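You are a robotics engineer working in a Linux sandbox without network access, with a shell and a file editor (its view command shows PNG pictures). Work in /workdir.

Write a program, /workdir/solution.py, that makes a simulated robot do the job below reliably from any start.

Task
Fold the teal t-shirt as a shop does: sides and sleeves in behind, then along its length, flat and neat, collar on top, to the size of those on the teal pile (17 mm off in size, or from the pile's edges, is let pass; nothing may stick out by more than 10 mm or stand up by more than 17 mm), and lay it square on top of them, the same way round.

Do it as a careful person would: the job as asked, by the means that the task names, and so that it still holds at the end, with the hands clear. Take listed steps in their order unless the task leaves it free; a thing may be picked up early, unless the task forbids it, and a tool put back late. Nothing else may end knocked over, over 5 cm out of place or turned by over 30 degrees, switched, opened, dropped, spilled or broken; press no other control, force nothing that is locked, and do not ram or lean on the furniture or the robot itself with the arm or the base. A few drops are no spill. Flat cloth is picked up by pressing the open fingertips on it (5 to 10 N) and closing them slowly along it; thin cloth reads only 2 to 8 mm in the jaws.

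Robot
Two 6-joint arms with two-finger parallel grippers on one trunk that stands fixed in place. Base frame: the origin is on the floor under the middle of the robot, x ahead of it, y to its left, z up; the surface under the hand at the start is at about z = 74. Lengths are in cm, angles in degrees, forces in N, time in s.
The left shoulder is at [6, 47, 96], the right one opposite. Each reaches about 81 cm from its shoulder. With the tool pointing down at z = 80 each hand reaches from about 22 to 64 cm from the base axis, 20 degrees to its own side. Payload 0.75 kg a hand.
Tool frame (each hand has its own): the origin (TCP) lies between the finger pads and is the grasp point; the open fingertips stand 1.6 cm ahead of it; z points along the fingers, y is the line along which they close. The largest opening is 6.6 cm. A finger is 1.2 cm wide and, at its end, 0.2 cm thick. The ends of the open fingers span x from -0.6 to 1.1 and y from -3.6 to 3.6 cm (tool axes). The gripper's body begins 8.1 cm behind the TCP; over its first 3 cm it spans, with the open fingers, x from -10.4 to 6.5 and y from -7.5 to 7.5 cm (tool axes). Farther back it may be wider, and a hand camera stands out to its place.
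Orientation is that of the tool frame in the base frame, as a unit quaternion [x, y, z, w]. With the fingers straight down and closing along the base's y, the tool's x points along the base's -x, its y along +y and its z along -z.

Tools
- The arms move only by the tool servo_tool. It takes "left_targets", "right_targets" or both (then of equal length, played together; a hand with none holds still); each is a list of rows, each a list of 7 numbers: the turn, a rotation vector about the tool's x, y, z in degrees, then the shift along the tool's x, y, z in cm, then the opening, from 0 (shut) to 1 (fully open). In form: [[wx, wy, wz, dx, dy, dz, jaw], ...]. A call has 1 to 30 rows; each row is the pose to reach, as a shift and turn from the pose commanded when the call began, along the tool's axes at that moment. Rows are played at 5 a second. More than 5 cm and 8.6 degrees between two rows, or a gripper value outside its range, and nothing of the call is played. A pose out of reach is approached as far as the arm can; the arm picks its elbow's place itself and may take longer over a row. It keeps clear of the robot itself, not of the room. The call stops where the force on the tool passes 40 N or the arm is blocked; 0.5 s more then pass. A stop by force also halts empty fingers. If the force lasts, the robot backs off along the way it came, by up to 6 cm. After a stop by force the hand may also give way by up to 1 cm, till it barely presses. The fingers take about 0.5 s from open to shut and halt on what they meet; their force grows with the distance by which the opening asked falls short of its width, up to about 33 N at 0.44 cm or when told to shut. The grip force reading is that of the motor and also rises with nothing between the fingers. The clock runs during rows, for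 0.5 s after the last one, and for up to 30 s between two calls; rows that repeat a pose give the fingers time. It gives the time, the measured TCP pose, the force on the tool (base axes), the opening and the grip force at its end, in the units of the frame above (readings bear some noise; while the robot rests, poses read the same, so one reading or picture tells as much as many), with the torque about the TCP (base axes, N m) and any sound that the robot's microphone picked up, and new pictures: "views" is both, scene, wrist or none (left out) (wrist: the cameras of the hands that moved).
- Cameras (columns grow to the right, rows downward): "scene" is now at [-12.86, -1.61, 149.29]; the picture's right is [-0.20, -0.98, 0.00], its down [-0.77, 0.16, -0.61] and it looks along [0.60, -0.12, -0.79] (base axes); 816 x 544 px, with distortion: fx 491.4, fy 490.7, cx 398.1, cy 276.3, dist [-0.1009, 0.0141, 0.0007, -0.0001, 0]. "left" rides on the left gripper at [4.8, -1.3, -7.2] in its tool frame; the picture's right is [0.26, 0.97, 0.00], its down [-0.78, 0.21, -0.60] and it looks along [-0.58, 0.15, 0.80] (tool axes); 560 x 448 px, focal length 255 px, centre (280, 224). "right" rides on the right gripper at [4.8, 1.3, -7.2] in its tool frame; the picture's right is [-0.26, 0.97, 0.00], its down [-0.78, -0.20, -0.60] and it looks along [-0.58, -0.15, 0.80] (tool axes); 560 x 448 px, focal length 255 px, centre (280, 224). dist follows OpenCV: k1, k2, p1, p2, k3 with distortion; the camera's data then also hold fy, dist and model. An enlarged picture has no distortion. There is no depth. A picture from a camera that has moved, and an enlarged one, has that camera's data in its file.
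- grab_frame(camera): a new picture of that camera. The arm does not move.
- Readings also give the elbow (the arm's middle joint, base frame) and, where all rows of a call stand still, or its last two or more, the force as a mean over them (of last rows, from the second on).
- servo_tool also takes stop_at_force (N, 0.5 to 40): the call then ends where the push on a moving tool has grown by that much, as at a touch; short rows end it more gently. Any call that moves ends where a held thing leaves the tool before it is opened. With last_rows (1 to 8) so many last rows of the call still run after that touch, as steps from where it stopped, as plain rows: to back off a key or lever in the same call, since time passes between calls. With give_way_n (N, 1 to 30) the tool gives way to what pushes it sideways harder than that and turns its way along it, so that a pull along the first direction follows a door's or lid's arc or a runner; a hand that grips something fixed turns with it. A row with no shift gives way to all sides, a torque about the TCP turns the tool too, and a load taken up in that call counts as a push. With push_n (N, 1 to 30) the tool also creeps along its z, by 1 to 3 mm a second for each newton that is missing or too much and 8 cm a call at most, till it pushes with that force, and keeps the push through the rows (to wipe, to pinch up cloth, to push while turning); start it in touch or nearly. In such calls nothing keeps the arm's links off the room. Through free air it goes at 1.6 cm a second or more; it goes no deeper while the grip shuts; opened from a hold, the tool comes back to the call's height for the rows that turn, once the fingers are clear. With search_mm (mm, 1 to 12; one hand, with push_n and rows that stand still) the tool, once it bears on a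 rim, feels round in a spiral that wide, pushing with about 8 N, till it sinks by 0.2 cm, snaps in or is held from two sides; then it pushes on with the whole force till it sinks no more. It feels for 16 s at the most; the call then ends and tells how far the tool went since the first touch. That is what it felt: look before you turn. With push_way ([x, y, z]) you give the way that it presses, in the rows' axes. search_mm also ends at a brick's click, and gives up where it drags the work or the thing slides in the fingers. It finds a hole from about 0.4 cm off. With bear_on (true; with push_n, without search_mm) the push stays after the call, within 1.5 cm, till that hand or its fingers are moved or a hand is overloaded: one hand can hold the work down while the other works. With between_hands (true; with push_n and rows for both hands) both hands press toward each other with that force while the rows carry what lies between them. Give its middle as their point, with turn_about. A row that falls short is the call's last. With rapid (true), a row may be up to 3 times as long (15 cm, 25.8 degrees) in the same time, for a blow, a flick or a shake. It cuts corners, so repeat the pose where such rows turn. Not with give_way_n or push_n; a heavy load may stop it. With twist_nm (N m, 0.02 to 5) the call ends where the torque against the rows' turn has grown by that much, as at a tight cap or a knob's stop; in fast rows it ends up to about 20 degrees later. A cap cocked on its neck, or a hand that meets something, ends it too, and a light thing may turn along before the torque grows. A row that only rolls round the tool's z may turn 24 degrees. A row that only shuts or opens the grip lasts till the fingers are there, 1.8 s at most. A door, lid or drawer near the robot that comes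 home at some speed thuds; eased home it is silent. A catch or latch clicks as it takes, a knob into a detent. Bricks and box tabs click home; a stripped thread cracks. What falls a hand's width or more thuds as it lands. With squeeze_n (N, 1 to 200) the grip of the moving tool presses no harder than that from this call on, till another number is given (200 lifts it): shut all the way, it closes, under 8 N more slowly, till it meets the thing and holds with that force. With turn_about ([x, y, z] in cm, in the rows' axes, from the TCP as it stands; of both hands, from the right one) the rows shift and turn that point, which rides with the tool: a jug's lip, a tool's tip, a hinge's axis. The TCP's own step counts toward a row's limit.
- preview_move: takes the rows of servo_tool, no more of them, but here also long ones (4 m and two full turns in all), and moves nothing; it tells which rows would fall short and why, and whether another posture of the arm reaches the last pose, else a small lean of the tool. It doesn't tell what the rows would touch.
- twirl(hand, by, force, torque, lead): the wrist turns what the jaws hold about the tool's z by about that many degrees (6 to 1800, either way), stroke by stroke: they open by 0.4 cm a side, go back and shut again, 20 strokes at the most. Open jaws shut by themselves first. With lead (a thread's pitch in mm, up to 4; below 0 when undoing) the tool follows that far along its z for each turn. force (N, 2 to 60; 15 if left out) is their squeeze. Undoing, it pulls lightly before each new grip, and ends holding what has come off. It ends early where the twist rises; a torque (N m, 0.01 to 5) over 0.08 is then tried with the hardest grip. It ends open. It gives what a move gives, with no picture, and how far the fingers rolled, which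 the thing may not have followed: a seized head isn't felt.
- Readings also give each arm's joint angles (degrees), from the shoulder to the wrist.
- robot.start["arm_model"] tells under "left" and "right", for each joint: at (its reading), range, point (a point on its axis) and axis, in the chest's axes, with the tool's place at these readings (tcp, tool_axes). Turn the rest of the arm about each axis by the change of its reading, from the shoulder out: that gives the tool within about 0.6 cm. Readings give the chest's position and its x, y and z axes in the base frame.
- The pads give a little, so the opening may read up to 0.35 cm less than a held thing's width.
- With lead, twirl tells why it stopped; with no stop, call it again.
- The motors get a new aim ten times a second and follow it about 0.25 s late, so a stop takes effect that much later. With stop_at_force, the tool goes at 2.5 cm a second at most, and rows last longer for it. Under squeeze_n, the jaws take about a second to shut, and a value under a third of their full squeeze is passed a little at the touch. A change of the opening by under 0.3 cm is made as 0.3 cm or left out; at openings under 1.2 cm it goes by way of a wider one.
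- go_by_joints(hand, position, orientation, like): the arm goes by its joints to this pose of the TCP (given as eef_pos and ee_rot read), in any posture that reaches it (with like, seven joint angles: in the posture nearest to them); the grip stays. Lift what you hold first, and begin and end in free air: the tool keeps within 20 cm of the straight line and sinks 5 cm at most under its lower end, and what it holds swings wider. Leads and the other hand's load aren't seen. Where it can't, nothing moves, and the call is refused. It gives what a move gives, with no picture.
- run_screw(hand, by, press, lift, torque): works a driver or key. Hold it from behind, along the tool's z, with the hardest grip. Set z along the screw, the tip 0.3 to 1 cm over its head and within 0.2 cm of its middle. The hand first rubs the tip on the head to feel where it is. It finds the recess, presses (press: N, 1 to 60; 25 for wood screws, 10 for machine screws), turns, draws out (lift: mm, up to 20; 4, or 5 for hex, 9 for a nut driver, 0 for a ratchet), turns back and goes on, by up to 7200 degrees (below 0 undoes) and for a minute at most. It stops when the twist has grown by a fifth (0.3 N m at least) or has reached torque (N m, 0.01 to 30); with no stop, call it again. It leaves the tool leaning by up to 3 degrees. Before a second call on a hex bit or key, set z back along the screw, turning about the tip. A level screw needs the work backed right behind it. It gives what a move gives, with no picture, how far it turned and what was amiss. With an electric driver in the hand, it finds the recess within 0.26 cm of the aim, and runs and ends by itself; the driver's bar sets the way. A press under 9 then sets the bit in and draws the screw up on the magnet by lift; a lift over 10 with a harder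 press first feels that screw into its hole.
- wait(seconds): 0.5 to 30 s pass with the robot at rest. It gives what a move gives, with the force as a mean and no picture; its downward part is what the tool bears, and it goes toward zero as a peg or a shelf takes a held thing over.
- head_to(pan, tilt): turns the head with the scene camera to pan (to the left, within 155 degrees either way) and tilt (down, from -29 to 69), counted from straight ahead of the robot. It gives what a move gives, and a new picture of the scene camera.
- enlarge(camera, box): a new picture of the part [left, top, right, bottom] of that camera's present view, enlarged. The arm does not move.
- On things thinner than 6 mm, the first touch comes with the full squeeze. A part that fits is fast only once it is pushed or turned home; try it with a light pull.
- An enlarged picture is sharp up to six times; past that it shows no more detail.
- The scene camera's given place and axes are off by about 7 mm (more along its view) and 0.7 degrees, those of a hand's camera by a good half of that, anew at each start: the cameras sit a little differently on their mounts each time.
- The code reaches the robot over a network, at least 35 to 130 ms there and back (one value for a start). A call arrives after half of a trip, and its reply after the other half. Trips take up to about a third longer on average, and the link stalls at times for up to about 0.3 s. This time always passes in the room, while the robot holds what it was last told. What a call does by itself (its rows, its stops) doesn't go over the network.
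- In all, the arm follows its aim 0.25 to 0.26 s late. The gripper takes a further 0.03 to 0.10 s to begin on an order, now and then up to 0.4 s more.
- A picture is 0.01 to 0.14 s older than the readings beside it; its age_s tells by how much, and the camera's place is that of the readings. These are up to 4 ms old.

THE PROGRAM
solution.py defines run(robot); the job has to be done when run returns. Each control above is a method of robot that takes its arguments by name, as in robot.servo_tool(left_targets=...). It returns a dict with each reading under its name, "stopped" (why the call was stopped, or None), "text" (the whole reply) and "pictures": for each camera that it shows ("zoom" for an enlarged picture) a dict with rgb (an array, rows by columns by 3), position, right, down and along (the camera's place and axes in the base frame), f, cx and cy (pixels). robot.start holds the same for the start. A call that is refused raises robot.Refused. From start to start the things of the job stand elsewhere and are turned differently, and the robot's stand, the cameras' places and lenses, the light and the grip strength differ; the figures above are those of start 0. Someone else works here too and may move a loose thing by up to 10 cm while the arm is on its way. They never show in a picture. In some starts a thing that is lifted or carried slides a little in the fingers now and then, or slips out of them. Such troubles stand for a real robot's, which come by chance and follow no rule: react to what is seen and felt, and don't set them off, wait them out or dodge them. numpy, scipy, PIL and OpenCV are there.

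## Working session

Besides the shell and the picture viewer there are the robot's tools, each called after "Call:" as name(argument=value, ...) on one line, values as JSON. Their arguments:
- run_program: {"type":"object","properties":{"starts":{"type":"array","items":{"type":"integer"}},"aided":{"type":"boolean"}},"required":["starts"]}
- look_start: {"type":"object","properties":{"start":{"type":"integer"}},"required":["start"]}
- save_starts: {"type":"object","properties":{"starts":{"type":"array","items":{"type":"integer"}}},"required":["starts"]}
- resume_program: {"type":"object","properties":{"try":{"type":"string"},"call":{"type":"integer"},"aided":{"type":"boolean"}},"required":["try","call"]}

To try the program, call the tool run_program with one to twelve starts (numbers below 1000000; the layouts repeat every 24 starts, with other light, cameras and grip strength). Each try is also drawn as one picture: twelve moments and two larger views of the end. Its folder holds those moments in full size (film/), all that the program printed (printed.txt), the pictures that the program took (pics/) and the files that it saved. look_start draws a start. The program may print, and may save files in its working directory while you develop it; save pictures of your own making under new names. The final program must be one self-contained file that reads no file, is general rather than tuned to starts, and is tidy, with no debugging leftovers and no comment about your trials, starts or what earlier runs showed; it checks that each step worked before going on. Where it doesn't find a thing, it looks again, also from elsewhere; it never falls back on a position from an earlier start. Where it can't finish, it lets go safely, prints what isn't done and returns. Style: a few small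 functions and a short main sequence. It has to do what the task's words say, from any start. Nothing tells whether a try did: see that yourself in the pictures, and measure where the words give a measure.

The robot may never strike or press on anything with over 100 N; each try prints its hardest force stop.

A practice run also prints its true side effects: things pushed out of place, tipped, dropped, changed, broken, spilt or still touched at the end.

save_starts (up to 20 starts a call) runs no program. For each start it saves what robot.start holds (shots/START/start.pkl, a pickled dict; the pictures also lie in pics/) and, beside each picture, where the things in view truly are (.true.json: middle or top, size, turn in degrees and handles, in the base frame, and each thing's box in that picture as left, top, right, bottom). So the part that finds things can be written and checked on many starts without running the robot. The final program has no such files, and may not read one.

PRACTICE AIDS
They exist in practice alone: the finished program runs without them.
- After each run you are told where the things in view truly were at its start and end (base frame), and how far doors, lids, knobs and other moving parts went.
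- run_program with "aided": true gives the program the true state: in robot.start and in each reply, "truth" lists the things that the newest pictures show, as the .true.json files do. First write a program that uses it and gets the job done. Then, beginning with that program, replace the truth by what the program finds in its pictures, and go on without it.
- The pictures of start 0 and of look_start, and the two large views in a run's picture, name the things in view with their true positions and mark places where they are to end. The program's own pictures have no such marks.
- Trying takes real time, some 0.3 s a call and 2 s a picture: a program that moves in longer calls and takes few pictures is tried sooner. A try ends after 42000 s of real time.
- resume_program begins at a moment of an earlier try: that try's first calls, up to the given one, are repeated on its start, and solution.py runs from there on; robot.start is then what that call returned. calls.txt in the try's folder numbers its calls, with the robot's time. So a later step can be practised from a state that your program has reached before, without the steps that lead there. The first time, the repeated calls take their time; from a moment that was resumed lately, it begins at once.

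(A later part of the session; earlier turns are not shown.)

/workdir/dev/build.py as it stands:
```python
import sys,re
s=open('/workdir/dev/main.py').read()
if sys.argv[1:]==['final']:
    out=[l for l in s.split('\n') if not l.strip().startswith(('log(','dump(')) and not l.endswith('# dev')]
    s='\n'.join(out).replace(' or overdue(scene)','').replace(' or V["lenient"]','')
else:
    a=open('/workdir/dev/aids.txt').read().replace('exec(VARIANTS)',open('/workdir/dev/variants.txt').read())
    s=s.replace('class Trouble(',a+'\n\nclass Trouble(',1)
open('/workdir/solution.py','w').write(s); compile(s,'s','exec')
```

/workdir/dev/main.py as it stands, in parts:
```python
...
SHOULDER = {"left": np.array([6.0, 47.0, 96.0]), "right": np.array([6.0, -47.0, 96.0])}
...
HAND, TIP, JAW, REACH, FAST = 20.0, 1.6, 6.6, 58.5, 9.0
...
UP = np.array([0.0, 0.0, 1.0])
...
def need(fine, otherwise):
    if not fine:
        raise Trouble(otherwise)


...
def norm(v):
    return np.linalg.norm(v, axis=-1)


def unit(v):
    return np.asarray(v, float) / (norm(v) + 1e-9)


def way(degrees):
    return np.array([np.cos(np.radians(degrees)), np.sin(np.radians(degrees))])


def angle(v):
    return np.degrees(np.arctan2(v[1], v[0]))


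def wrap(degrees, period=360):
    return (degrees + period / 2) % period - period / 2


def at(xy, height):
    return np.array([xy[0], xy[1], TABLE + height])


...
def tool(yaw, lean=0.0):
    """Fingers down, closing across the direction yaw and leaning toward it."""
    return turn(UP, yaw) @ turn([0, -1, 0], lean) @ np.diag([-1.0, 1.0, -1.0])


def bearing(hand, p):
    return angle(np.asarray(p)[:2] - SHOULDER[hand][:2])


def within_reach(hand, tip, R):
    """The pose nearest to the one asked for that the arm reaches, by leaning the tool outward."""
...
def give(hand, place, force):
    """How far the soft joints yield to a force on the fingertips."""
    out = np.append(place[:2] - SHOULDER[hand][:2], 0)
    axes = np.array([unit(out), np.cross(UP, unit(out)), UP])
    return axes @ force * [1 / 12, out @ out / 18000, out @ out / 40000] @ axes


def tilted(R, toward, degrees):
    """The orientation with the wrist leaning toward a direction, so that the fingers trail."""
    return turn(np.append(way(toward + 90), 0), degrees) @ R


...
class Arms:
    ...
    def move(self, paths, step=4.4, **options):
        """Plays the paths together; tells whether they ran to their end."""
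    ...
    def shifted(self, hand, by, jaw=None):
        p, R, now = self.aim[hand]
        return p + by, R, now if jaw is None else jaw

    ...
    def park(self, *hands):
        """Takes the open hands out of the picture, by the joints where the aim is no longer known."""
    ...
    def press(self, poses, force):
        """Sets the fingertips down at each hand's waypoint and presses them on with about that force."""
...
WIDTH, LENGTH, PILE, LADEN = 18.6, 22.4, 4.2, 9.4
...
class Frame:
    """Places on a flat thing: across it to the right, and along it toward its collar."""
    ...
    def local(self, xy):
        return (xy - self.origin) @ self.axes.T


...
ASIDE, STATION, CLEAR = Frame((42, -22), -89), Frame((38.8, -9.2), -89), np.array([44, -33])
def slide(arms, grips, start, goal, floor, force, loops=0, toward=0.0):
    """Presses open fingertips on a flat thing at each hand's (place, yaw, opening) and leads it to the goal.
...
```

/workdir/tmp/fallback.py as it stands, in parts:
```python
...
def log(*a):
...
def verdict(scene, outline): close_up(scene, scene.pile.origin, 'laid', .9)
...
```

```bash
cd /workdir; sed -n 330,730p dev/main.py
```

```text
        xy = to_table(np.stack(np.meshgrid(np.arange((LEFT - RIGHT) * SCALE), np.arange((FAR - NEAR) * SCALE)), -1))
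        for pan in (0, -20, 20):
            self.turn_to(pan)
            picture = self.picture([at((x, y), 0) for x in (22, 88) for y in (-62, 62)])
            pixels = project(picture, np.dstack([xy, np.full(xy.shape[:2], TABLE + 0.3)])).astype(np.float32)
            yield cv2.remap(picture["rgb"], pixels[..., 0], pixels[..., 1], cv2.INTER_LINEAR)

    def raised(self, outline, height):
        """Where an outline in such a view truly lies if it is that high above the table."""
        camera = corrected(self.scene, self.error)["position"]
        return outline + (camera[:2] - outline) * (height - 0.3) / (camera[2] - TABLE)

    def sight(self, arms, hand, xy):
        """Holds the fingertips over a place; gives where they are read to be, their picture and their pixel in it."""
        R = tool(angle(np.subtract(xy, self.scene["position"][:2])))
        arms.move({hand: [(at(xy, height), R, 1) for height in (15, 10, 10)]})
        p, R = arms.pose(hand)
        middle = p + 0.9 * R[:, 0]
        picture = self.picture([p + [a, b, c] for a in (-4, 4) for b in (-9, 9) for c in (0, 3)])
        _, *pixel = max(find_fingers(picture, middle, R @ turn([a, 0, c], 4)) for a in (-1, 0, 1) for c in (-1, 0, 1))
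        return hand, middle, picture, pixel

    def calibrate(self, arms):
        """Finds by how much the camera and each hand are off their readings."""
        sights = []
        for hand, places in (("left", [(33, 42), (60, 44), (52, 19), (33, 20), (35, 7)]),
                             ("right", [(31, 0), (45, -9), (56, -24), (38, -38)])):
            sights += [self.sight(arms, hand, xy) for xy in places]
            arms.park(hand)

        def gaps(e):
            return np.array([(project(corrected(picture, e), middle + (e[6:9] if hand == "left" else e[9:])) - pixel)
                             * 90 / picture["f"] for hand, middle, picture, pixel in sights])

        for loss in ("soft_l1", "cauchy"):
            self.error = least_squares(lambda e: np.append(gaps(e) / 0.15, e / np.repeat([0.9, 0.9, 0.4, 0.4], 3)),
                                       self.error, loss=loss, f_scale=1.5).x
        dump("cal", sights, self.error, gaps(self.error))
        log("cal", self.error, norm(gaps(self.error)))
        need(np.sum(norm(gaps(self.error)) < 0.6) > 5, "the fingertips cannot be made out")
        for hand, offset in (("left", self.error[6:9]), ("right", self.error[9:])):
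            arms.offset[hand] = offset * [1, 1, 0]
            arms.aim[hand] = arms.shifted(hand, arms.offset[hand])


def outlines(mask, least=60):
    mask = cv2.morphologyEx(mask.astype(np.uint8), cv2.MORPH_OPEN, np.ones((5, 5)))
    found = cv2.findContours(mask, cv2.RETR_EXTERNAL, cv2.CHAIN_APPROX_NONE)[0]
    return [to_table(c[:, 0]) for c in sorted(found, key=cv2.contourArea, reverse=True)
            if cv2.contourArea(c) > least * SCALE ** 2]


def area(outline):
    return cv2.contourArea(np.float32(outline))


def filled(outline, grow=0.0):
    mask = np.zeros(((FAR - NEAR) * SCALE, (LEFT - RIGHT) * SCALE), np.uint8)
    pixels = [np.int32(np.round(to_map(outline)))]
    cv2.fillPoly(mask, pixels, 1)
    if grow:
        cv2.polylines(mask, pixels, True, 1, int(2 * grow * SCALE))
    return mask > 0


def squareness(outline):
    return area(outline) / np.prod(cv2.minAreaRect(np.float32(outline))[1])


def pieces(mask):
    """The outlines of the teal things, even where two of them touch."""
    parts = outlines(mask, 150)
    if len(parts) == 1:
        mask = filled(parts[0])
        depth = cv2.distanceTransform(mask.astype(np.uint8), cv2.DIST_L2, 5)
        for core in np.arange(1, 9, 0.25):
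            cores = outlines(depth > core * SCALE, 2)
            if len(cores) > 1:
                a, b = (cv2.distanceTransform(np.uint8(~filled(c)), cv2.DIST_L2, 5) for c in cores[:2])
                parts = outlines(mask & (a < b))[:1] + outlines(mask & (a > b))[:1]
                break
    return parts


def inward(outline, point):
    return unit(outline[norm(outline - point) < 4.5].mean(0) - point)


# ------------------------------------------------------------------- shirt

HALF = np.array([(0, -1.0), (2.8, -0.7), (5, 0), (6, -1.1), (14, -3.7), (20, -7.2), (25.2, -10.6), (19.8, -19.3),
                 (16.4, -17.7), (16.3, -43.5), (0, -43.5)])
WIDTH, LENGTH, PILE, LADEN = 18.6, 22.4, 4.2, 9.4


def along(half, step=0.5):
    """Evenly spaced points round a shape given by its right half, and its outward normals there."""
    polygon, points, normals = np.vstack([half, half[-2:0:-1] * [-1, 1]]), [], []
    for a, b in zip(polygon, np.roll(polygon, -1, 0)):
        count = max(1, int(norm(b - a) / step))
        points.extend(a + (b - a) * (np.arange(count)[:, None] + 0.5) / count)
        normals.extend([way(angle(b - a) + 90)] * count)
    return np.array(points), np.array(normals)


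EDGE, NORMALS = along(HALF)
YOKE = (EDGE[:, 1] > -9) & (EDGE[:, 0] > -8) & (EDGE[:, 0] < 14)
SLEEVE = (EDGE[:, 1] > -19.4) & (EDGE[:, 0] > 16.5) & (NORMALS[:, 0] > 0)
CORNER = norm(EDGE - HALF[-2]) < 10


class Frame:
    """Places on a flat thing: across it to the right, and along it toward its collar."""

    def __init__(self, origin, heading):
        self.origin, self.heading = np.array(origin, float), heading
        self.axes = np.array([way(heading - 90), way(heading)])

    def __call__(self, *place):
        return self.origin + np.squeeze(place) @ self.axes

    def local(self, xy):
        return (xy - self.origin) @ self.axes.T


def edge_distance(outline):
    """Distance from the outline, negative inside, as a function of places on the table."""
    mask = np.uint8(filled(outline))
    field = (cv2.distanceTransform(1 - mask, cv2.DIST_L2, 5) - cv2.distanceTransform(mask, cv2.DIST_L2, 5)) / SCALE
    return lambda xy: map_coordinates(field, np.moveaxis(to_map(xy), -1, 0)[::-1], order=1, mode="nearest")


def refit(outline, frame, points, normals):
    """The frame moved so that these points of the shape lie on the outline, and which of them then do."""
    distance = edge_distance(outline)

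    def gaps(frame):
        place, out = frame(points), 0.5 * normals @ frame.axes
        return np.where(distance(place + out) - distance(place - out) > 0.6, distance(place), 9)

    for slack in (2.5, 1.5, 1.0):
        near = points[np.abs(gaps(frame)) < slack]
        if len(near) > 5:
            start = np.array([*frame.origin, frame.heading])
            best = least_squares(lambda v: np.append(distance(Frame(v[:2], v[2])(near)), 0.1 * (v - start)), start,
                                 loss="soft_l1", f_scale=0.3, diff_step=1e-3).x
            frame = Frame(best[:2], best[2])
    return frame, np.abs(gaps(frame)) < 0.9


def match(outline, part, guess, shift, spin):
    """The frame near the guess in which this part of the shirt's edge follows the outline, and the share that does."""
    points, normals, distance = EDGE[part], NORMALS[part], edge_distance(outline)
    anchor = points[norm(points - points.mean(0)).argmin()]
    away = norm(outline[::4] - guess(anchor))
    places, best = outline[::4][away < max(shift, away.min() + 1)], (np.inf,)
    for heading in guess.heading + np.arange(-spin, spin + 1, 3):
        frame = Frame((0, 0), heading)
        cost = sum(np.minimum(abs(distance(places[:, None] + frame(points - depth * normals - anchor)) + depth), 1.2)
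                   for depth in (0, 1.2)).mean(1)
        if cost.min() < best[0]:
            best = cost.min(), Frame(places[cost.argmin()] - frame(anchor), heading)
    frame, on_edge = refit(outline, best[1], points, normals)
    return frame, on_edge.mean()


def seams(view):
    """How much darker than its surroundings each pixel is."""
    grey = np.log(view[..., 1:].mean(2).astype(np.float32) + 5)
    return cv2.GaussianBlur(grey, (0, 0), 4) - cv2.GaussianBlur(grey, (0, 0), 1.2)


def neckline(view, frame):
    """How clearly the deep neckline of the front shows."""
    t = np.linspace(-0.95, 0.95, 40)
    arc, dark = np.stack([6 * np.sin(t), -1.2 - 5.8 * np.cos(t)], -1), seams(view)
    return max(np.median(map_coordinates(dark, to_map(frame(arc + [a, b])).T[::-1], order=1))
               for a in np.arange(-0.8, 0.9, 0.2) for b in np.arange(-1, 1.1, 0.1))


def rim(local, across):
    """How far a shape reaches forward at these places across it."""
    return np.array([max(local[abs(local[:, 0] - u) < 0.3, 1], default=0) for u in across])


def rectangle(outline, heading=None):
    """The middle of a folded shirt, headed as near to the heading as it lies, or else toward its collar's notch."""
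    middle, _, side = cv2.minAreaRect(np.float32(outline))
    if heading is not None:
        return Frame(middle, heading + wrap(side - heading, 90))

    def notch(frame):
        ends = rim(frame.local(outline), np.arange(-7, 7.1, 0.5))
        return min(ends[:9].max(), ends[-9:].max()) - ends[10:19].min()
    return max((Frame(middle, wrap(side + 90 * k)) for k in range(4)), key=notch)


class FlatShirt:
    """How the yoke, the far sleeve and the far hem corner of a spread shirt lie."""

    def __init__(self, view, outline):
        whole, _ = match(outline, YOKE | SLEEVE, Frame((43, 41), 84), 16, 24)
        self.top, top = match(outline, YOKE, whole, 4, 9)
        self.low, low = match(outline, CORNER, whole, 16, 39)
        self.sleeve, sleeve = match(outline, SLEEVE, self.top, 7, 21)
        corner = self.top.local(self.low(HALF[-2]))
        self.outline, self.face_up = outline, neckline(view, self.top) > 0.026
        self.spread = top > 0.72 and low > 0.72 and norm(corner - HALF[-2]) < 15 and corner[1] < -35.5
        self.neat = (min(top, low, sleeve) > 0.8 and abs(self.low.heading - self.top.heading) < 11
                     and area(outline) > 1070 and self.top.local(outline)[:, 0].min() > -12.5)
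        log("flat", self.top.origin, np.array([self.top.heading, self.low.heading, self.sleeve.heading, top, low, sleeve]), corner - HALF[-2], "face %.3f" % neckline(view, self.top), "umin %.1f" % self.top.local(outline)[:, 0].min(), self.spread, self.neat)


def breadth(local, side, rows):
    """How far a shape reaches out to one side at these places along it."""
    return rim(local[:, ::-1] * [1, side], rows)


class Strip:
    """The shirt with both sides folded in: its frame, which begins at the collar, and its size."""

    def __init__(self, outline, heading):
        frame = Frame(outline.mean(0), heading)
        for _ in range(2):
            local = frame.local(outline)
            rows = np.arange(local[:, 1].min() + 3.5, local[:, 1].max() - 4)
            (b, near), (c, far) = (np.polyfit(rows, side * breadth(local, side, rows), 1) for side in (-1, 1))
            frame = Frame(frame((near + far) / 2, 0), frame.heading - np.degrees(np.arctan((b + c) / 2)))
        self.frame = Frame(frame(0, frame.local(outline)[:, 1].max()), frame.heading)
        self.local = local = self.frame.local(outline)
        self.width, self.length = far - near, np.median(rim(-local, np.arange(-6, 7)))
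        bulge = abs(local[:, 0]) - self.width / 2 - 0.7 * ((local[:, 0] > 0) & (local[:, 1] > -10))
        self.neat = 17 < self.width < 20.2 and self.length > 41.3 and bulge.max() < 1.6
        log("strip", self.frame.origin, np.array([self.frame.heading, self.length, self.width, bulge.max()]), self.neat, breadth(local, -1, -np.arange(3, 43, 3)).round(1), breadth(local, 1, -np.arange(3, 43, 3)).round(1))

    def collar_end(self):
        """Points on the outline of the collar end, and their outward normals."""
        points = self.local[::5]
        normals = (np.roll(points, -2, 0) - np.roll(points, 2, 0))[:, ::-1] * [1, -1]
        normals *= np.sign(np.sum(normals * (points - points.mean(0)))) / (norm(normals)[:, None] + 1e-9)
        return points[points[:, 1] > -11], normals[points[:, 1] > -11]


# ------------------------------------------------------------------- scene

class Scene:
    """The arms, the camera, and the shirt and the pile as they were last seen."""

    def __init__(self, robot, arms):
        self.arms, self.eye, self.height = arms, Eye(robot), PILE
        self.eye.calibrate(arms)
        for view in self.eye.views():
            found = sorted(pieces(teal(view))[:2], key=squareness)
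            if len(found) == 2:
                self.shirt, self.pile_outline = found
                self.pile = self.home = rectangle(self.eye.raised(self.pile_outline, PILE / 2))
                dump("start", view, found, self.eye.error, self.eye.scene["position"], self.eye.reply.get("truth"), robot.start.get("truth"))
                log("home", self.home.origin, self.home.heading, self.eye.error)
                return
        raise Trouble("the shirt and the pile cannot be told apart")

    def spot_pile(self, mask, guess, square):
        """Takes note of the pile if it shows whole near the guess."""
        for seen in outlines(mask, 360):
            outline = self.eye.raised(seen, self.height / 2)
            frame = rectangle(outline, guess.heading if self.height > PILE else None)
            log("  pile?", frame.origin, np.array([frame.heading, area(outline), squareness(outline)]))
            if area(outline) < 370 + 35 * self.height and squareness(outline) > square:
                if norm(frame.origin - guess.origin) < 15 or self.height == PILE and squareness(outline) > 0.88:
                    self.pile, self.pile_outline = frame, seen
                    return True
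        return False

    def find_pile(self, guess):
        for view in self.eye.views():
            mask = teal(view)
            if self.spot_pile(mask, guess, 0.8) or self.spot_pile(mask & ~filled(self.shirt, 0.8), guess, 0.75):
                return self.pile
        raise Trouble("the pile cannot be made out")

    def look(self, height=0.3):
        """The outline of the shirt beside the pile. The pile's place follows where someone else puts it."""
        for self.view in self.eye.views():
            mask, was = teal(self.view), self.pile
            if not self.arms.holds("right") and self.spot_pile(mask, was, 0.87) and was is self.home:
                self.home = self.pile
            if norm(self.pile.origin - was.origin) > 1.5: log("PILE MOVED", self.pile.origin - was.origin)  # dev
            mask &= ~filled(self.pile_outline, 0.7)
            mask &= ~filled(self.pile_outline, 3) | (cv2.morphologyEx(np.uint8(mask), cv2.MORPH_OPEN, np.ones((18, 18))) > 0)
            for self.shirt in outlines(mask)[:1]:
                note(self)  # dev
                return self.eye.raised(self.shirt, height)
        raise Trouble("the shirt cannot be seen")

    def look_at_both(self):
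        """The outline of the pile together with the shirt that lies on it."""
        for self.view in self.eye.views():
            for self.shirt in sorted(outlines(teal(self.view), 300), key=lambda o: norm(o - self.pile.origin).min())[:1]:
                note(self)  # dev
                return self.eye.raised(self.shirt, 0.6)
        raise Trouble("the shirt cannot be seen")

    def take(self, grip, spots, **options):
        """Grips the shirt at each hand's (place, direction); after a miss, deeper and more firmly."""
        for force in (7, 9.5, 12):
            grip(spots, force, **options)
            spots = {h: (xy + unit(self.shirt.mean(0) - xy), closing)
                     for h, (xy, closing) in spots.items() if not self.arms.holds(h)}
            if not spots:
                return
            log("MISS", list(spots))
            self.arms.move({h: [self.arms.shifted(h, by * UP, 0.7) for by in (0, 6)] for h in spots})
        raise Trouble("the fingers miss the cloth")


# -------------------------------------------------------------------- pile

ASIDE, STATION, CLEAR = Frame((42, -22), -89), Frame((38.8, -9.2), -89), np.array([44, -33])


def slide(arms, grips, start, goal, floor, force, loops=0, toward=0.0):
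    """Presses open fingertips on a flat thing at each hand's (place, yaw, opening) and leads it to the goal.

    It follows a turn of the wrist only while it slides, so the way has loops, which bulge in the direction given."""
    spin, gap = goal.heading - start.heading, goal.origin - start.origin

    def frame(t):
        return Frame(start.origin + t * gap + 4 * (way(toward) - way(toward + 360 * loops * t)), start.heading + t * spin)

    def waypoint(h, t):
        spot, yaw, jaw = grips[h]
        return at(frame(t)(spot), floor) + lag[h], tool(yaw + t * spin), jaw

    lag = {h: np.zeros(3) for h in grips}
    arms.press({h: (*within_reach(h, *waypoint(h, 0)[:2]), grips[h][2]) for h in grips}, force)
    lag = {h: arms.aim[h][0] - waypoint(h, 0)[0] for h in grips}
    stages = int(np.ceil((norm(gap) + 25 * loops + abs(spin) / 8) / 8))
    for stage in range(stages):
        for h in grips:
            lag[h] -= 0.5 * np.clip(force - arms.reply[h + "_ft_force"][2], -8, 8) * give(h, arms.aim[h][0], UP)
        if not arms.move({h: [waypoint(h, (stage + k / 4) / stages) for k in (1, 2, 3, 4)] for h in grips}, step=2.6):
            break
    arms.move({h: [arms.shifted(h, by * UP) for by in (2, 7)] for h in grips})
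    arms.park(*grips)
    return frame((stage + 1) / stages)


def slide_pile(scene, goal, cm, degrees):
    """Slides the pile under the right hand's fingertips to within so much of the goal."""
    for left in range(6, -1, -1):
        pile = scene.find_pile(scene.pile)
        gap, spin = goal.origin - pile.origin, wrap(goal.heading - pile.heading)
        log("pile", pile.origin, round(pile.heading, 1), "off", gap, round(spin, 1))
        if norm(gap) < cm and abs(spin) < degrees:
            return
        need(left, "the pile does not slide")
        spin *= 1.15 * (abs(spin) > degrees / 2)
        end = Frame(goal.origin + 0.3 * unit(gap), pile.heading + spin)
        far = max(pile, end, key=lambda frame: norm(frame.origin - SHOULDER["right"][:2]))
        inside = SHOULDER["right"][:2] - far.origin
        spot = far.local(far.origin + np.clip(norm(inside) - 54, 0, 6) * unit(inside))
        loops = int(np.ceil(max(0, abs(spin) / (1.3 if scene.height > PILE else 2) - norm(gap)) / 25))
        grip = spot, bearing("right", pile.origin + gap / 2) - spin / 2, 1.0
        scene.pile = slide(scene.arms, {"right": grip}, pile, end, PILE + 1.3 * (scene.height > PILE), 11, loops,
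                           angle(CLEAR - pile.origin))


def turn_pile_back(scene):
    """Turns the pile and the shirt on it under both hands, nearly to the heading that it had."""
    pile = scene.pile
    spin = min(wrap(scene.home.heading - pile.heading), 105)
    spots = {"left": (-5.5, -7.5), "right": (5.5, 6.5)}
    yaw = angle(pile(spots["left"]) - pile(spots["right"])) - 90
    loops = 2 if V["home"] == 1 else 0
    scene.pile = slide(scene.arms, {h: (spot, yaw, 0.5) for h, spot in spots.items()}, pile,
                       Frame(pile.origin, pile.heading + spin), PILE + 1.3, 10, loops, 50)


# --------------------------------------------------------------- spreading

def end_of(outline, hand, score):
    """A spot for a pinch across that end of the cloth which scores highest of those in the hand's reach."""
    within = (norm(outline - SHOULDER[hand][:2]) < 72) & (outline[:, 0] > 25.5)
    end = outline[np.where(within, score, -np.inf).argmax()]
    into = inward(outline, end)
    return np.maximum(end + 2.6 * into, [26.5, -np.inf]), angle(into) + 90


def drag(arms, start, end):
    """Lets the shirt hang from the left hand over the start and lays it out from there to the end."""
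    top = at(start, 54), tool(bearing("left", start), 45), 0
    low = end - 8 * unit(np.subtract(end, start))
    arms.carry({"left": [arms.shifted("left", 12 * UP), top, top]})
    arms.carry({"left": [(at(low, 6), tool(bearing("left", low), 10), 0), (at(end, 2.5), tool(bearing("left", end)), 0)]})


def lay(arms, top, end, height, span, drop):
    """Lets the shirt hang between both hands and lays it down toward the robot, its other face up.

    Top and end are the right hand's x and y, and the direction to the left hand."""
    top, end, was = np.array(top, float), np.array(end, float), angle(arms.place("left") - arms.place("right"))
```

```bash
cd /workdir; grep -n "^def \|^class " dev/main_sidepush.py | sed -n 1,200p | grep -n -i "push\|slide"; awk '/^def pushing_pose/,/^def make_room/' dev/main_sidepush.py | head -140; cat dev/pushsim.py; cat dev/dry.py
```

```text
44:650:def pushing_pose(xy, toward, facing):
45:661:def pushed(middle, heading, push, t, back=0.0):
46:670:def plan_push(pile, goal, weight, limit, tall):
47:704:def push_pile(arms, pile, push):
48:722:def slide_pile(scene, goal, cm, degrees, limit):
def pushing_pose(xy, toward, facing):
    """The right hand's waypoint for a push low on the pile: both fingertips square to it, the wrist well behind."""
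    best = np.clip(3 * (xy[0] - 27) / max(way(toward)[0], 0.1), 0, 18)
    lean, roll = (a.ravel() for a in np.meshgrid(np.arange(-36, 37, 2), np.arange(-24, 25)))
    wrist = xy + (HAND + TIP) * np.sin(np.radians(np.c_[-lean, roll * way(lean)[0]])) @ [way(toward), way(toward + 90)]
    short = np.maximum(norm(wrist - SHOULDER["right"][:2]) - REACH + 0.4, 0)
    k = np.argmin(abs(lean - best) + 3 * abs(roll) + 100 * short)
    R = tilted(tilted(tool(toward + facing), toward + 180, lean[k]), toward + 90, roll[k])
    return at(xy, 0.5 + 2.8 * abs(R[2, 1]) + 0.6 * abs(R[2, 0])), R, 0.85


def pushed(middle, heading, push, t, back=0.0):
    """The pile's middle (a complex number) and heading part way through a push, and the place of the fingertips."""
    side, ahead, slip, curve = push
    depth = np.where(side % 180, WIDTH, LENGTH) / 2 + 0.5
    half_way, now = (np.exp(1j * np.radians(heading + side + k * t * ahead * curve)) for k in (0.5, 1))
    middle = middle + t * ahead * (1 - 1j * slip) * half_way
    return middle, heading + t * ahead * curve, middle - now * (depth + back + 1j * (1.6 * curve - depth * slip))


def plan_push(pile, goal, weight, limit, tall):
    """The first of the fewest pushes that bring the pile to the goal, with the fingertips to the right of the limit.

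    A degree counts as that weight in centimetres. The hand must not have to lean over a tall pile."""
    pushes = np.array([(side, ahead, slip, curve) for side in (0, 90, 180, 270)
                       for ahead in (1.5, 2.7, 4, 5.5, 7, 9, 11, 14, 18, 23) for slip in (-0.15, 0, 0.15)
                       for curve in (-2.7, -1.4, -0.6, 0, 0.6, 1.4, 2.7) if slip * curve > -0.3]).T
    middle, heading, first = np.array([complex(*pile.origin)]), np.array([pile.heading]), None
    best = norm(pile.origin - goal.origin) + abs(pile.heading - goal.heading) * weight - 0.3, None
    lowest = min(-38, pile.origin[1] - 1, goal.origin[1] - 1)
    for count in range(4):
        fine = True
        for t, back in ((0, 3), (0.5, 0), (1, 0)):
            there, turned, tips = pushed(middle[:, None], heading[:, None], pushes, t, back)
            cos, sin = abs(np.cos(np.radians(turned))), abs(np.sin(np.radians(turned)))
            out = (tips - complex(*SHOULDER["right"][:2])) * np.exp(-1j * np.radians(turned + pushes[0]))
            over = 3 if tall and not back else 10
            wrist = out - np.clip(out.real, -over, 11) - 1j * np.clip(out.imag, -4.5, 4.5)
            fine &= (abs(wrist) < REACH - 0.4) & (tips.real > 26) & (tips.imag < limit)
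            if t:
                fine &= ((there.real - 11.4 * cos - 9.4 * sin > 23) & (there.imag > lowest)
                         & (there.imag + 11.4 * sin + 9.4 * cos < limit + 4))
        origin, choice = np.nonzero(fine)
        middle, heading, first = there[fine], turned[fine], choice if first is None else first[origin]
        cost = abs(middle - complex(*goal.origin)) + abs(heading - goal.heading) * weight + 0.9 * count
        order = np.argsort(cost)[:6000]
        cells = np.round(np.c_[middle.real / 3, middle.imag / 3, heading / 12][order])
        keep = order[np.sort(np.unique(cells, axis=0, return_index=True)[1])[:250]]
        if len(keep) and cost[keep[0]] < best[0]:
            best = cost[keep[0]], pushes[:, first[keep[0]]]
        middle, heading, first = middle[keep], heading[keep], first[keep]
    return best[1]


def push_pile(arms, pile, push):
    """Makes the push with the right hand's open fingers, and tells where the pile should then lie."""
    stages = [pushed(complex(*pile.origin), pile.heading, push, t, back)
              for t, back in ((0, 3.5), (0, 1.2), *((t, 0) for t in np.linspace(0, 1, 6)), (1, 2.5))]
    tips = [(np.array([tip.real, tip.imag]), heading + push[0]) for _, heading, tip in stages]
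    facing = 180 * (abs(wrap(tips[5][1] - bearing("right", tips[5][0]))) > 90)
    path = [pushing_pose(xy, toward, facing) for xy, toward in tips]
    p, R, jaw = path[0]
    arms.move({"right": [(p + 16 * UP, R, jaw), (p + 7 * UP, R, jaw)]}, step=FAST)
    arms.move({"right": path[:2]}, step=3)
    lag = np.clip(arms.pose("right")[0] - path[1][0], -1, 1)
    arms.move({"right": [(p - lag, R, jaw) for p, R, jaw in path[2:-1]]}, step=3)
    log("push end", arms.pose("right")[0] - path[-2][0], Rotation.from_matrix(arms.pose("right")[1] @ path[-2][1].T).as_rotvec(degrees=True))
    arms.move({"right": path[-1:]})
    arms.park("right")
    return Frame((stages[-1][0].real, stages[-1][0].imag), stages[-1][1])


def slide_pile(scene, goal, cm, degrees, limit):
    """Pushes the pile to within so much of the goal if pushes can; tells how many times that much it is then off."""
    pile = scene.find_pile(scene.pile)
    for left in range(12, -1, -1):
        off = max(norm(pile.origin - goal.origin) / cm, abs(pile.heading - goal.heading) / degrees)
        push = plan_push(pile, goal, cm / degrees, limit, scene.height > PILE) if off > 1 and left else None
        log("pile", pile.origin, round(pile.heading, 1), "off %.2f" % off, push)
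        if push is None:
            return off
        scene.pile = push_pile(scene.arms, pile, push)
        log("expect", scene.pile.origin, round(scene.pile.heading, 1))
        pile = scene.find_pile(scene.pile)


# --------------------------------------------------------------- spreading

def end_of(outline, hand, score):
    """A spot for a pinch across that end of the cloth which scores highest of those in the hand's reach."""
    within = (norm(outline - SHOULDER[hand][:2]) < 72) & (outline[:, 0] > 25.5)
    end = outline[np.where(within, score, -np.inf).argmax()]
    into = inward(outline, end)
    return np.maximum(end + 2.6 * into, [26.5, -np.inf]), angle(into) + 90


def drag(arms, start, end):
    """Lets the shirt hang from the left hand over the start and lays it out from there to the end."""
    top = at(start, 54), tool(bearing("left", start), 45), 0
    low = end - 8 * unit(np.subtract(end, start))
    arms.carry({"left": [arms.shifted("left", 12 * UP), top, top]})
    arms.carry({"left": [(at(low, 6), tool(bearing("left", low), 10), 0), (at(end, 2.5), tool(bearing("left", end)), 0)]})


def lay(arms, top, end, height, span, drop):
    """Lets the shirt hang between both hands and lays it down toward the robot, its other face up.

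    Top and end are the right hand's x and y, and the direction to the left hand."""
    top, end, was = np.array(top, float), np.array(end, float), angle(arms.place("left") - arms.place("right"))
    log("span", span, norm(arms.place("left") - arms.place("right")))

    def pose(hand, t, z):
        *right, line = top + t * (end - top)
        xy = right + span * way(line) * (hand == "left")
        return at(xy, z), arms.upright(hand, xy, wrap(line - was), line + 90, 18), 0

    up = {h: [arms.shifted(h, 10 * UP)] + 2 * [pose(h, 0, height)] for h in SIDE}
    down = {h: [pose(h, 0.04, height - drop), pose(h, 0.86, 4.5), pose(h, 1, 1.5)] for h in SIDE}
    arms.carry(up)
    arms.carry(down, 3.6)


def make_room(scene):
import sys,os; os.chdir('/workdir/tmp'); sys.path.insert(0,'/workdir'); import solution as S; from solution import *
L="0 (39.9,-35.2,-13) 1 (39.6,-25.3,7) 2 (39.5,-22.3,-6) 3 (48.8,-43,-21) 4 (46.4,-31.4,1) 5 (41.8,-29.6,-23) 6 (56.6,-19.8,14) 7 (37,-35.1,3) 8 (40.5,-30.1,-18) 9 (43,-29.7,31) 10 (52.2,-20.1,-14) 11 (39.5,-34.3,26) 12 (49,-25.5,-12) 13 (55.5,-23.8,-12) 14 (44.9,-25.2,-14) 15 (54.7,-14.6,-28) 16 (40.8,-31.3,6) 17 (47.5,-25.6,-14) 18 (52.2,-17.7,-12) 19 (43.9,-29.7,-11) 20 (41,-39.8,1) 21 (42.4,-45.6,-28) 22 (52.6,-20.5,31) 23 (41.6,-23.8,-30)".split()
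rng=np.random.default_rng(int(sys.argv[1])); T=['']; N=np.zeros(3); K=[0]; S.log=lambda *a:0
class Sc:
    arms=None
    def find_pile(s,g): return g
def push(arms,pile,p):
    m,h,_=pushed(complex(*pile.origin),pile.heading,p,1); e=.35+.03*p[1]*(1+.5*abs(p[3])); N[K[0]]+=1
    F=Frame(np.array([m.real,m.imag])+rng.normal(0,e,2),h+rng.normal(0,1.2+2*e)); T[0]+=f' >({F.origin[0]:.0f},{F.origin[1]:.0f},{F.heading:.0f})'; return F
S.push_pile=push; ends=[]; offs=[]
for k,v in zip(L[::2],L[1::2]):
    v=eval(v); s=Sc(); s.pile=home=Frame(v[:2],v[2]); s.height=PILE; T[0]=f'{k} {v}'; K[0]=0
    a=slide_pile(s,ASIDE,3.3,12,7); T[0]+=f' [{a:.1f}];'; K[0]=1; slide_pile(s,ASIDE,4,12,-1); b=slide_pile(s,STATION,1.6,4.5,2); T[0]+=f' [{b:.1f}]|'; ends.append([*s.pile.origin,s.pile.heading]); s.height=LADEN; K[0]=2
    c=slide_pile(s,home,2.8,15,20); T[0]+=f' [{c:.1f}]'; offs.append((a,b,c))
    if len(sys.argv)>2 or max(a,b,c)>1.2: print(T[0])
print(N/24,np.min(ends,0),np.max(ends,0),np.max(offs,0))
import sys,os,numpy as np,pickle,re,inspect,cv2,glob
n=int(sys.argv[1]); os.makedirs(f'/workdir/tmp/dry_start{n}',exist_ok=True); os.chdir(f'/workdir/tmp/dry_start{n}'); sys.path[:0]=['/workdir','/workdir/dev']
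import solution as S,fake
from solution import *
S.find_fingers=lambda p,t,R: (1,*project(p,t)); S.close_up=lambda *a:0; S.dump=lambda t,*a:t
SRC=sys.argv[3] if len(sys.argv)>3 else '015_start50'
def ld(k): f=glob.glob(f'/workdir/runs/{SRC}/??_{k}.pkl')[0]; return cv2.imread(f[:-3]+'png')[...,::-1],pickle.load(open(f,'rb'))[0]
FOLDED=np.array([(0,-1.15),(2.8,-.75),(4.95,0),(5.8,-.9),(8.85,-1.9),(9,-21.8),(0,-21.8)]); CAM=np.array([-12.,0,149])
r=fake.Fake(n%24); W={'pile':Frame((54.7,-14.6),-28) if n%2 else Frame((41.6,-35),20),'flat':0,'spread':0,'top':4.2}
rng=np.random.default_rng(n); push=S.slide
def slide(a,g,s,e,*q):
    F=push(a,g,s,e,*q); W['pile']=Frame(F.origin+rng.normal(0,.4,2),s.heading+(F.heading-s.heading)*.87+rng.normal(0,1)); return F
S.slide=slide
def views(eye):
    st=[f.function for f in inspect.stack()]; im=np.full((740,1360,3),180,'u1'); src=None; F=None
    if '__init__' in st: k='start'
    elif 'make_room' in st: k='cigar' if W.get('cig') else 'start'; W['cig']=1
    elif 'spread' in st: k=['held','diag'][W['spread']%2]; W['spread']+=1
    elif 'fold_sides' in st: k=['flip','oneside','strip'][min(W['flat'],2)]; W['flat']+=1
    else: k='strip'
    v,o=ld(k)
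    if k=='strip' and 'fold_sides' not in st:
        s=Strip(o,85); P=W['pile']; F=Frame(STATION(.3,-17-s.length),90)
        if 'draw_hem_onto_pile' in st: F=Frame(P(0,-45),P.heading+180)
        if 'fold_collar_over' in st: F=Frame(P(0,-S.OVERHANG),P.heading+180)
        o=F(s.local)
        if 'line_up' in st or 'draw_hem_onto_pile' in st or 'fold_collar_over' in st: im[filled(o)]=(40,130,125)
        else: W['top']=7.5
    else: m=filled(o,.5); im[m]=v[m]
    for z in np.linspace(0,W['top'],8):
        p=W['pile'](.94*(along(FOLDED,.2)[0]+[0,10.9])); im[filled(CAM[:2]+(p-CAM[:2])*74.7/(75-z))]=(40,130,125)
    eye.reply={}; yield im
S.Eye.views=views
def hook(name,top):
    f=getattr(S,name)
    def g(*a): r.box=W['pile']; r.top=top; f(*a); r.box=None
    setattr(S,name,g)
hook('draw_hem_onto_pile',4.5); hook('fold_collar_over',6.3); hook('pat_fold',6.3)
for h in SHOULDER: r.r[h+'_ft_force']=[0,0,9]
S.ATTEMPTS=1; S.run(r); L=open('log.txt').read().split('\n'); k=[i for i,l in enumerate(L) if sys.argv[2] in l][0]
print('\n'.join(re.sub(r' e\[.*?\]| [FT]\[.*?\]| g\d+','',l)[:170] for l in L[k:] if 'pile?' not in l))
```

```bash
cd /workdir; cp dev/main.py dev/main_033.py; python3 - <<'EOF'
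import re
s=open('dev/main.py').read()
a=s.index('def slide(arms, grips'); b=s.index('# --------------------------------------------------------------- spreading')
new='''def slide(arms, start, goal):
    """Presses the right hand's open fingertips on the bare pile and leads it to the goal; tells how far it got.

    The pile follows a turn of the wrist only while it slides, so a short way gets loops."""
    spin, gap, toward = goal.heading - start.heading, goal.origin - start.origin, angle(CLEAR - start.origin)
    far = max(start, goal, key=lambda frame: norm(frame.origin - SHOULDER["right"][:2]))
    inside = SHOULDER["right"][:2] - far.origin
    spot = far.local(far.origin + np.clip(norm(inside) - 54, 0, 6) * unit(inside))
    yaw = bearing("right", start.origin + gap / 2) - spin / 2
    loops = np.ceil(max(0, abs(spin) / 2 - norm(gap)) / 25)

    def frame(t):
        bulge = 4 * (way(toward) - way(toward + 360 * loops * t))
        return Frame(start.origin + t * gap + bulge, start.heading + t * spin)

    def waypoint(t, lag):
        return at(frame(t)(spot), PILE) + lag, tool(yaw + t * spin), 1.0

    arms.press({"right": (*within_reach("right", *waypoint(0, 0)[:2]), 1.0)}, 11)
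    lag = arms.aim["right"][0] - waypoint(0, 0)[0]
    stages = int(np.ceil((norm(gap) + 25 * loops + abs(spin) / 8) / 8))
    for stage in range(stages):
        lag -= 0.5 * np.clip(11 - arms.reply["right_ft_force"][2], -8, 8) * give("right", arms.aim["right"][0], UP)
        if not arms.move({"right": [waypoint((stage + k / 4) / stages, lag) for k in (1, 2, 3, 4)]}, step=2.6):
            break
    arms.move({"right": [arms.shifted("right", by * UP) for by in (2, 7)]})
    arms.park("right")
    return frame((stage + 1) / stages)


def slide_pile(scene, goal, cm, degrees):
    """Slides the bare pile to within so much of the goal."""
    for left in range(6, -1, -1):
        pile = scene.find_pile(scene.pile)
        gap, spin = goal.origin - pile.origin, wrap(goal.heading - pile.heading)
        log("pile", pile.origin, round(pile.heading, 1), "off", gap, round(spin, 1))
        if norm(gap) < cm and abs(spin) < degrees:
            return
        need(left, "the pile does not slide")
        spin *= 1.15 * (abs(spin) > degrees / 2)
        scene.pile = slide(scene.arms, pile, Frame(goal.origin + 0.3 * unit(gap), pile.heading + spin))


PUSHES = np.array([(hand, face, ahead, curve) for hand in (-1, 1) for face in (0, 90, 180, 270)
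                   for ahead in (2.5, 4, 6, 8, 10, 12, 15, 18, 22) for curve in (-2.7, -2.2, -1.1, 0, 1.1, 2.2, 2.7)
                   if face % 180 or abs(curve) < 2.5]).T


def pushed(middle, heading, push, t, back=0.0):
    """The pile's middle and heading part way through a push, and the fingertips' place; places are complex numbers.

    A push is the hand's side, the direction on the pile, the length, and the turn for each centimetre."""
    _, face, ahead, curve = push
    depth = np.where(face % 180, WIDTH, LENGTH) / 2 + 0.7
    half_way, now = (np.exp(1j * np.radians(heading + face + k * t * ahead * curve)) for k in (0.5, 1))
    middle = middle + t * ahead * half_way
    return middle, heading + t * ahead * curve, middle - now * (depth + back + 2.1j * curve)


def possible(middle, heading):
    """Which pushes keep the pile on the free table, and let the hand lean away from the shirt on it."""
    fine = True
    for t, back in ((0, 3), (0, 0), (0.5, 0), (1, 0)):
        there, turned, tips = pushed(middle, heading, PUSHES, t, back)
        toward, axis = np.exp(1j * np.radians(turned + PUSHES[1])), np.exp(1j * np.radians(turned))
        out = (tips - 6 - 47j * PUSHES[0]) / toward
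        wrist = out - np.clip(out.real, LEAN - 2 * back, 11) - 1j * np.clip(out.imag, -4.5, 4.5)
        fine &= (abs(wrist) < REACH - 0.4) & (tips.real > 26.5 + (3 - back) * np.maximum(toward.real, 0))
        fine &= (there.real - 11.4 * abs(axis.real) - 9.4 * abs(axis.imag) > 23.5) & (there.imag > -48) | (t == 0)
    return fine


LEAN = 3


def plan_push(pile, goal):
    """The first of the fewest pushes that bring the pile near the goal, if any do."""
    def cost(middle, heading):
        return abs(middle - complex(*goal.origin)) + 0.2 * np.maximum(abs(heading - goal.heading) - 9, 0)

    middle, heading, first = np.array([complex(*pile.origin)]), np.array([pile.heading]), None
    best = cost(middle, heading)[0] - 0.3, None
    for count in range(5):
        origin, choice = np.nonzero(possible(middle[:, None], heading[:, None]))
        middle, heading, _ = pushed(middle[origin], heading[origin], PUSHES[:, choice], 1)
        first, costs = first[origin] if count else choice, cost(middle, heading) + 1.2 * count
        order = np.argsort(costs)
        cells = np.round(np.c_[middle.real / 3, middle.imag / 3, heading / 12][order]) @ [1e4, 1e2, 1]
        keep = order[np.sort(np.unique(cells, return_index=True)[1])[:400]]
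        if len(keep) and costs[keep[0]] < best[0]:
            best = costs[keep[0]], PUSHES[:, first[keep[0]]]
        middle, heading, first = middle[keep], heading[keep], first[keep]
    return best[1]


def pushing_pose(hand, xy, toward, facing):
    """A waypoint for a push low on the pile: both fingertips square to it, the wrist well behind them."""
    best = np.clip(3 * (xy[0] - 26) / max(way(toward)[0], 0.1), 0, 18)
    lean, roll = (a.ravel() for a in np.meshgrid(np.arange(-36, 37, 2), np.arange(-24, 25)))
    wrist = xy + (HAND + TIP) * np.sin(np.radians(np.c_[-lean, roll * way(lean)[0]])) @ [way(toward), way(toward + 90)]
    short = np.maximum(norm(wrist - SHOULDER[hand][:2]) - REACH + 0.4, 0)
    k = np.argmin(abs(lean - best) + 4 * np.maximum(10 - lean, 0) * (best > 10) + 3 * abs(roll) + 100 * short)
    R = tilted(tilted(tool(toward + facing), toward + 180, lean[k]), toward + 90, roll[k])
    height = np.interp(norm(xy - SHOULDER[hand][:2]), (30, 50), (1.0, 0.1))
    return at(xy, height + 2.8 * abs(R[2, 1]) + 0.6 * abs(R[2, 0])), R, 0.85


def push_pile(arms, pile, push):
    """Makes the push with open fingers, and tells where the pile should then lie."""
    hand = "left" if push[0] > 0 else "right"
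    stages = [pushed(complex(*pile.origin), pile.heading, push, t, back)
              for t, back in ((0, 3.5), (0, 1.5), *((t, 0) for t in np.linspace(0, 1, 6)), (1, 2.5))]
    tips = [(np.array([tip.real, tip.imag]), heading + push[1]) for _, heading, tip in stages]
    facing = 180 * (abs(wrap(tips[5][1] - bearing(hand, tips[5][0]))) > 90)
    path = [pushing_pose(hand, xy, toward, facing) for xy, toward in tips]
    p, R, jaw = path[0]
    arms.move({hand: [(p + 18 * UP, R, jaw), (p + 10 * UP, R, jaw)]}, step=FAST)
    whole = arms.move({hand: path[:2]}, step=3) and arms.move({hand: path[2:-1]}, step=2.6)
    arms.move({hand: [path[-1] if whole else arms.shifted(hand, 0)]})
    arms.park(hand)
    middle, heading, _ = stages[-1 if whole else 4]
    return Frame((middle.real, middle.imag), heading)


def push_pile_home(scene):
    """Pushes the pile back to its place by its sides, so that the shirt on it is not touched."""
    for left in range(12, -1, -1):
        pile, home = scene.find_pile(scene.pile), scene.home
        off = max(norm(pile.origin - home.origin) / 2.5, abs(pile.heading - home.heading) / 18)
        push = plan_push(pile, home) if off > 1 and left else None
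        log("pile", pile.origin, round(pile.heading, 1), "off %.2f" % off, push)
        verdict(scene, None)  # dev
        if push is None:
            return need(off < 1.6, "the pile is not back in its place")
        scene.pile = push_pile(scene.arms, pile, push)
        log("expect", scene.pile.origin, round(scene.pile.heading, 1))


'''
s=s[:a]+new+s[b:]
open('dev/main.py','w').write(s)
EOF
cat > dev/variants.txt <<'EOF'
V = dict(span=39.3, less=0.5, cuff=(22.2, -11.5), out=0, short=(0.5, -0.7), down=0, arch=7.5, peel=3.5, home=0, lenient=False, real=7000)
EOF
cat > dev/pushsim.py <<'EOF'
import sys,os,time; os.chdir('/workdir/tmp'); sys.path.insert(0,'/workdir'); import solution as S; from solution import *
L="0 (39.9,-35.2,-13) 1 (39.6,-25.3,7) 2 (39.5,-22.3,-6) 3 (48.8,-43,-21) 4 (46.4,-31.4,1) 5 (41.8,-29.6,-23) 6 (56.6,-19.8,14) 7 (37,-35.1,3) 8 (40.5,-30.1,-18) 9 (43,-29.7,31) 10 (52.2,-20.1,-14) 11 (39.5,-34.3,26) 12 (49,-25.5,-12) 13 (55.5,-23.8,-12) 14 (44.9,-25.2,-14) 15 (54.7,-14.6,-28) 16 (40.8,-31.3,6) 17 (47.5,-25.6,-14) 18 (52.2,-17.7,-12) 19 (43.9,-29.7,-11) 20 (41,-39.8,1) 21 (42.4,-45.6,-28) 22 (52.6,-20.5,31) 23 (41.6,-23.8,-30)".split()
rng=np.random.default_rng(int(sys.argv[1])); T=['']; N=[0]; S.log=lambda *a:0; S.verdict=lambda *a:0
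if len(sys.argv)>2: S.LEAN=float(sys.argv[2])
class Sc:
    arms=None
    def find_pile(s,g): s.pile=g; return g
def push(arms,pile,p):
    m,h,_=pushed(complex(*pile.origin),pile.heading,p,1); e=.35+.03*p[2]*(1+.5*abs(p[3])); N[0]+=1
    F=Frame(np.array([m.real,m.imag])+rng.normal(0,e,2),h+rng.normal(0,1.2+2*e)); T[0]+=f' {"L" if p[0]>0 else "R"}{p[1]:.0f}/{p[2]:.0f}/{p[3]}>({F.origin[0]:.0f},{F.origin[1]:.0f},{F.heading:.0f})'; return F
S.push_pile=push; ns=[]; bad=0; t0=time.time()
for k,v in zip(L[::2],L[1::2]):
    v=eval(v); s=Sc(); s.home=Frame(v[:2],v[2]); s.pile=Frame(STATION.origin+rng.normal(0,.5,2),STATION.heading+rng.normal(0,1.5)); T[0]=f'{k} {v}'; N[0]=0
    try: push_pile_home(s)
    except Trouble: T[0]+=' FAIL'; bad+=1
    ns.append(N[0])
    if len(sys.argv)>3 or N[0]>5 or 'FAIL' in T[0]: print(T[0],'off %.1f %.0f'%(norm(s.pile.origin-s.home.origin),s.pile.heading-s.home.heading))
print('mean',np.mean(ns),'max',max(ns),'bad',bad,'s/plan',(time.time()-t0)/sum(ns))
EOF
python3 dev/build.py && python3 dev/pushsim.py 0 3 all; grep -l "PILE MOVED" runs/*/log.txt | head -20
```

```text
0 (39.9, -35.2, -13) R0/18/2.2>(46,-27,-47) R270/10/2.7>(42,-34,-22) off 2.0 -9
1 (39.6, -25.3, 7) R0/22/2.2>(44,-30,-46) R270/12/2.7>(37,-41,-15) R90/15/1.1>(39,-25,1) off 0.9 -6
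2 (39.5, -22.3, -6) R0/22/2.2>(51,-29,-44) R180/12/2.2>(39,-24,-16) off 1.4 -10
3 (48.8, -43, -21) L0/15/1.1>(41,-24,-72) R0/18/2.2>(51,-38,-29) R270/6/0.0>(49,-44,-25) off 1.3 -4
4 (46.4, -31.4, 1) R0/22/2.2>(48,-26,-31) R270/6/2.7>(47,-31,-14) off 1.3 -15
5 (41.8, -29.6, -23) R0/18/2.2>(43,-25,-47) R90/4/2.7>(46,-23,-37) R270/8/1.1>(41,-31,-24) off 1.1 -1
6 (56.6, -19.8, 14) L0/12/1.1>(41,-20,-74) R0/18/2.2>(49,-34,-32) R90/15/2.2>(54,-21,8) R0/2/2.2>(56,-21,16) off 1.1 2
7 (37, -35.1, 3) L0/15/2.2>(43,-23,-60) R0/12/2.2>(49,-31,-31) R270/6/2.2>(48,-37,-14) R180/10/1.1>(38,-34,-4) off 1.1 -7
8 (40.5, -30.1, -18) R0/22/2.2>(49,-30,-45) R180/8/2.2>(41,-25,-25) R270/6/2.7>(39,-31,-6) off 1.7 12
9 (43, -29.7, 31) R0/22/2.2>(44,-29,-42) R270/8/2.7>(40,-36,-20) R90/12/2.7>(42,-24,17) R270/6/1.1>(44,-30,27) off 1.1 -4
10 (52.2, -20.1, -14) R0/22/2.2>(46,-29,-44) R90/10/2.2>(50,-20,-24) off 2.0 -10
11 (39.5, -34.3, 26) R0/22/2.2>(48,-27,-40) R270/18/2.2>(44,-42,4) R180/2/0.0>(40,-42,5) R90/8/2.2>(39,-34,24) off 1.1 -2
12 (49, -25.5, -12) L0/8/-2.2>(37,-18,-106) R0/18/2.2>(38,-36,-70) R90/18/2.7>(50,-23,-28) R270/2/2.7>(49,-26,-24) off 0.3 -12
13 (55.5, -23.8, -12) R0/15/2.2>(41,-24,-50) R0/15/2.2>(54,-32,-22) R90/8/2.2>(57,-23,-1) off 1.7 11
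14 (44.9, -25.2, -14) R0/22/2.2>(49,-29,-47) R180/8/2.2>(44,-26,-30) off 0.9 -16
15 (54.7, -14.6, -28) R0/18/1.1>(42,-28,-66) R90/18/2.7>(53,-12,-16) R0/2/-2.2>(56,-14,-25) off 1.0 3
16 (40.8, -31.3, 6) R0/22/2.2>(51,-31,-44) R180/12/2.2>(41,-25,-20) R270/6/2.7>(39,-32,-1) off 2.0 -7
17 (47.5, -25.6, -14) R0/22/2.2>(46,-30,-34) R90/4/2.7>(48,-25,-25) off 1.0 -11
18 (52.2, -17.7, -12) R0/18/2.2>(46,-27,-52) R90/12/2.7>(56,-17,-27) FAIL off 4.3 -15
19 (43.9, -29.7, -11) R0/22/2.2>(50,-27,-42) R180/4/2.2>(46,-25,-35) R270/6/2.7>(43,-30,-14) off 1.3 -3
20 (41, -39.8, 1) R0/22/2.2>(45,-36,-49) R270/10/2.7>(41,-44,-19) R90/4/2.7>(41,-39,-7) off 0.8 -8
21 (42.4, -45.6, -28) L0/15/1.1>(40,-23,-73) R0/18/1.1>(49,-40,-50) R270/8/2.2>(44,-46,-32) off 2.1 -4
22 (52.6, -20.5, 31) R180/10/2.2>(36,1,-69) L0/8/1.1>(39,-6,-62) R90/15/2.2>(50,3,-32) L270/18/1.1>(46,-13,-15) L270/10/2.7>(45,-24,12) R0/8/2.2>(52,-22,26) off 1.1 -5
23 (41.6, -23.8, -30) L0/15/2.2>(44,-24,-68) R0/6/2.2>(47,-30,-57) R180/8/2.2>(41,-23,-43) off 1.0 -13
mean 3.0416666666666665 max 6 bad 1 s/plan 0.5671562103375997
runs/018_start54/log.txt
runs/021_start54/log.txt
runs/023_start54/log.txt
runs/024_start54/log.txt
runs/025_start54/log.txt
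runs/026_start54/log.txt
```

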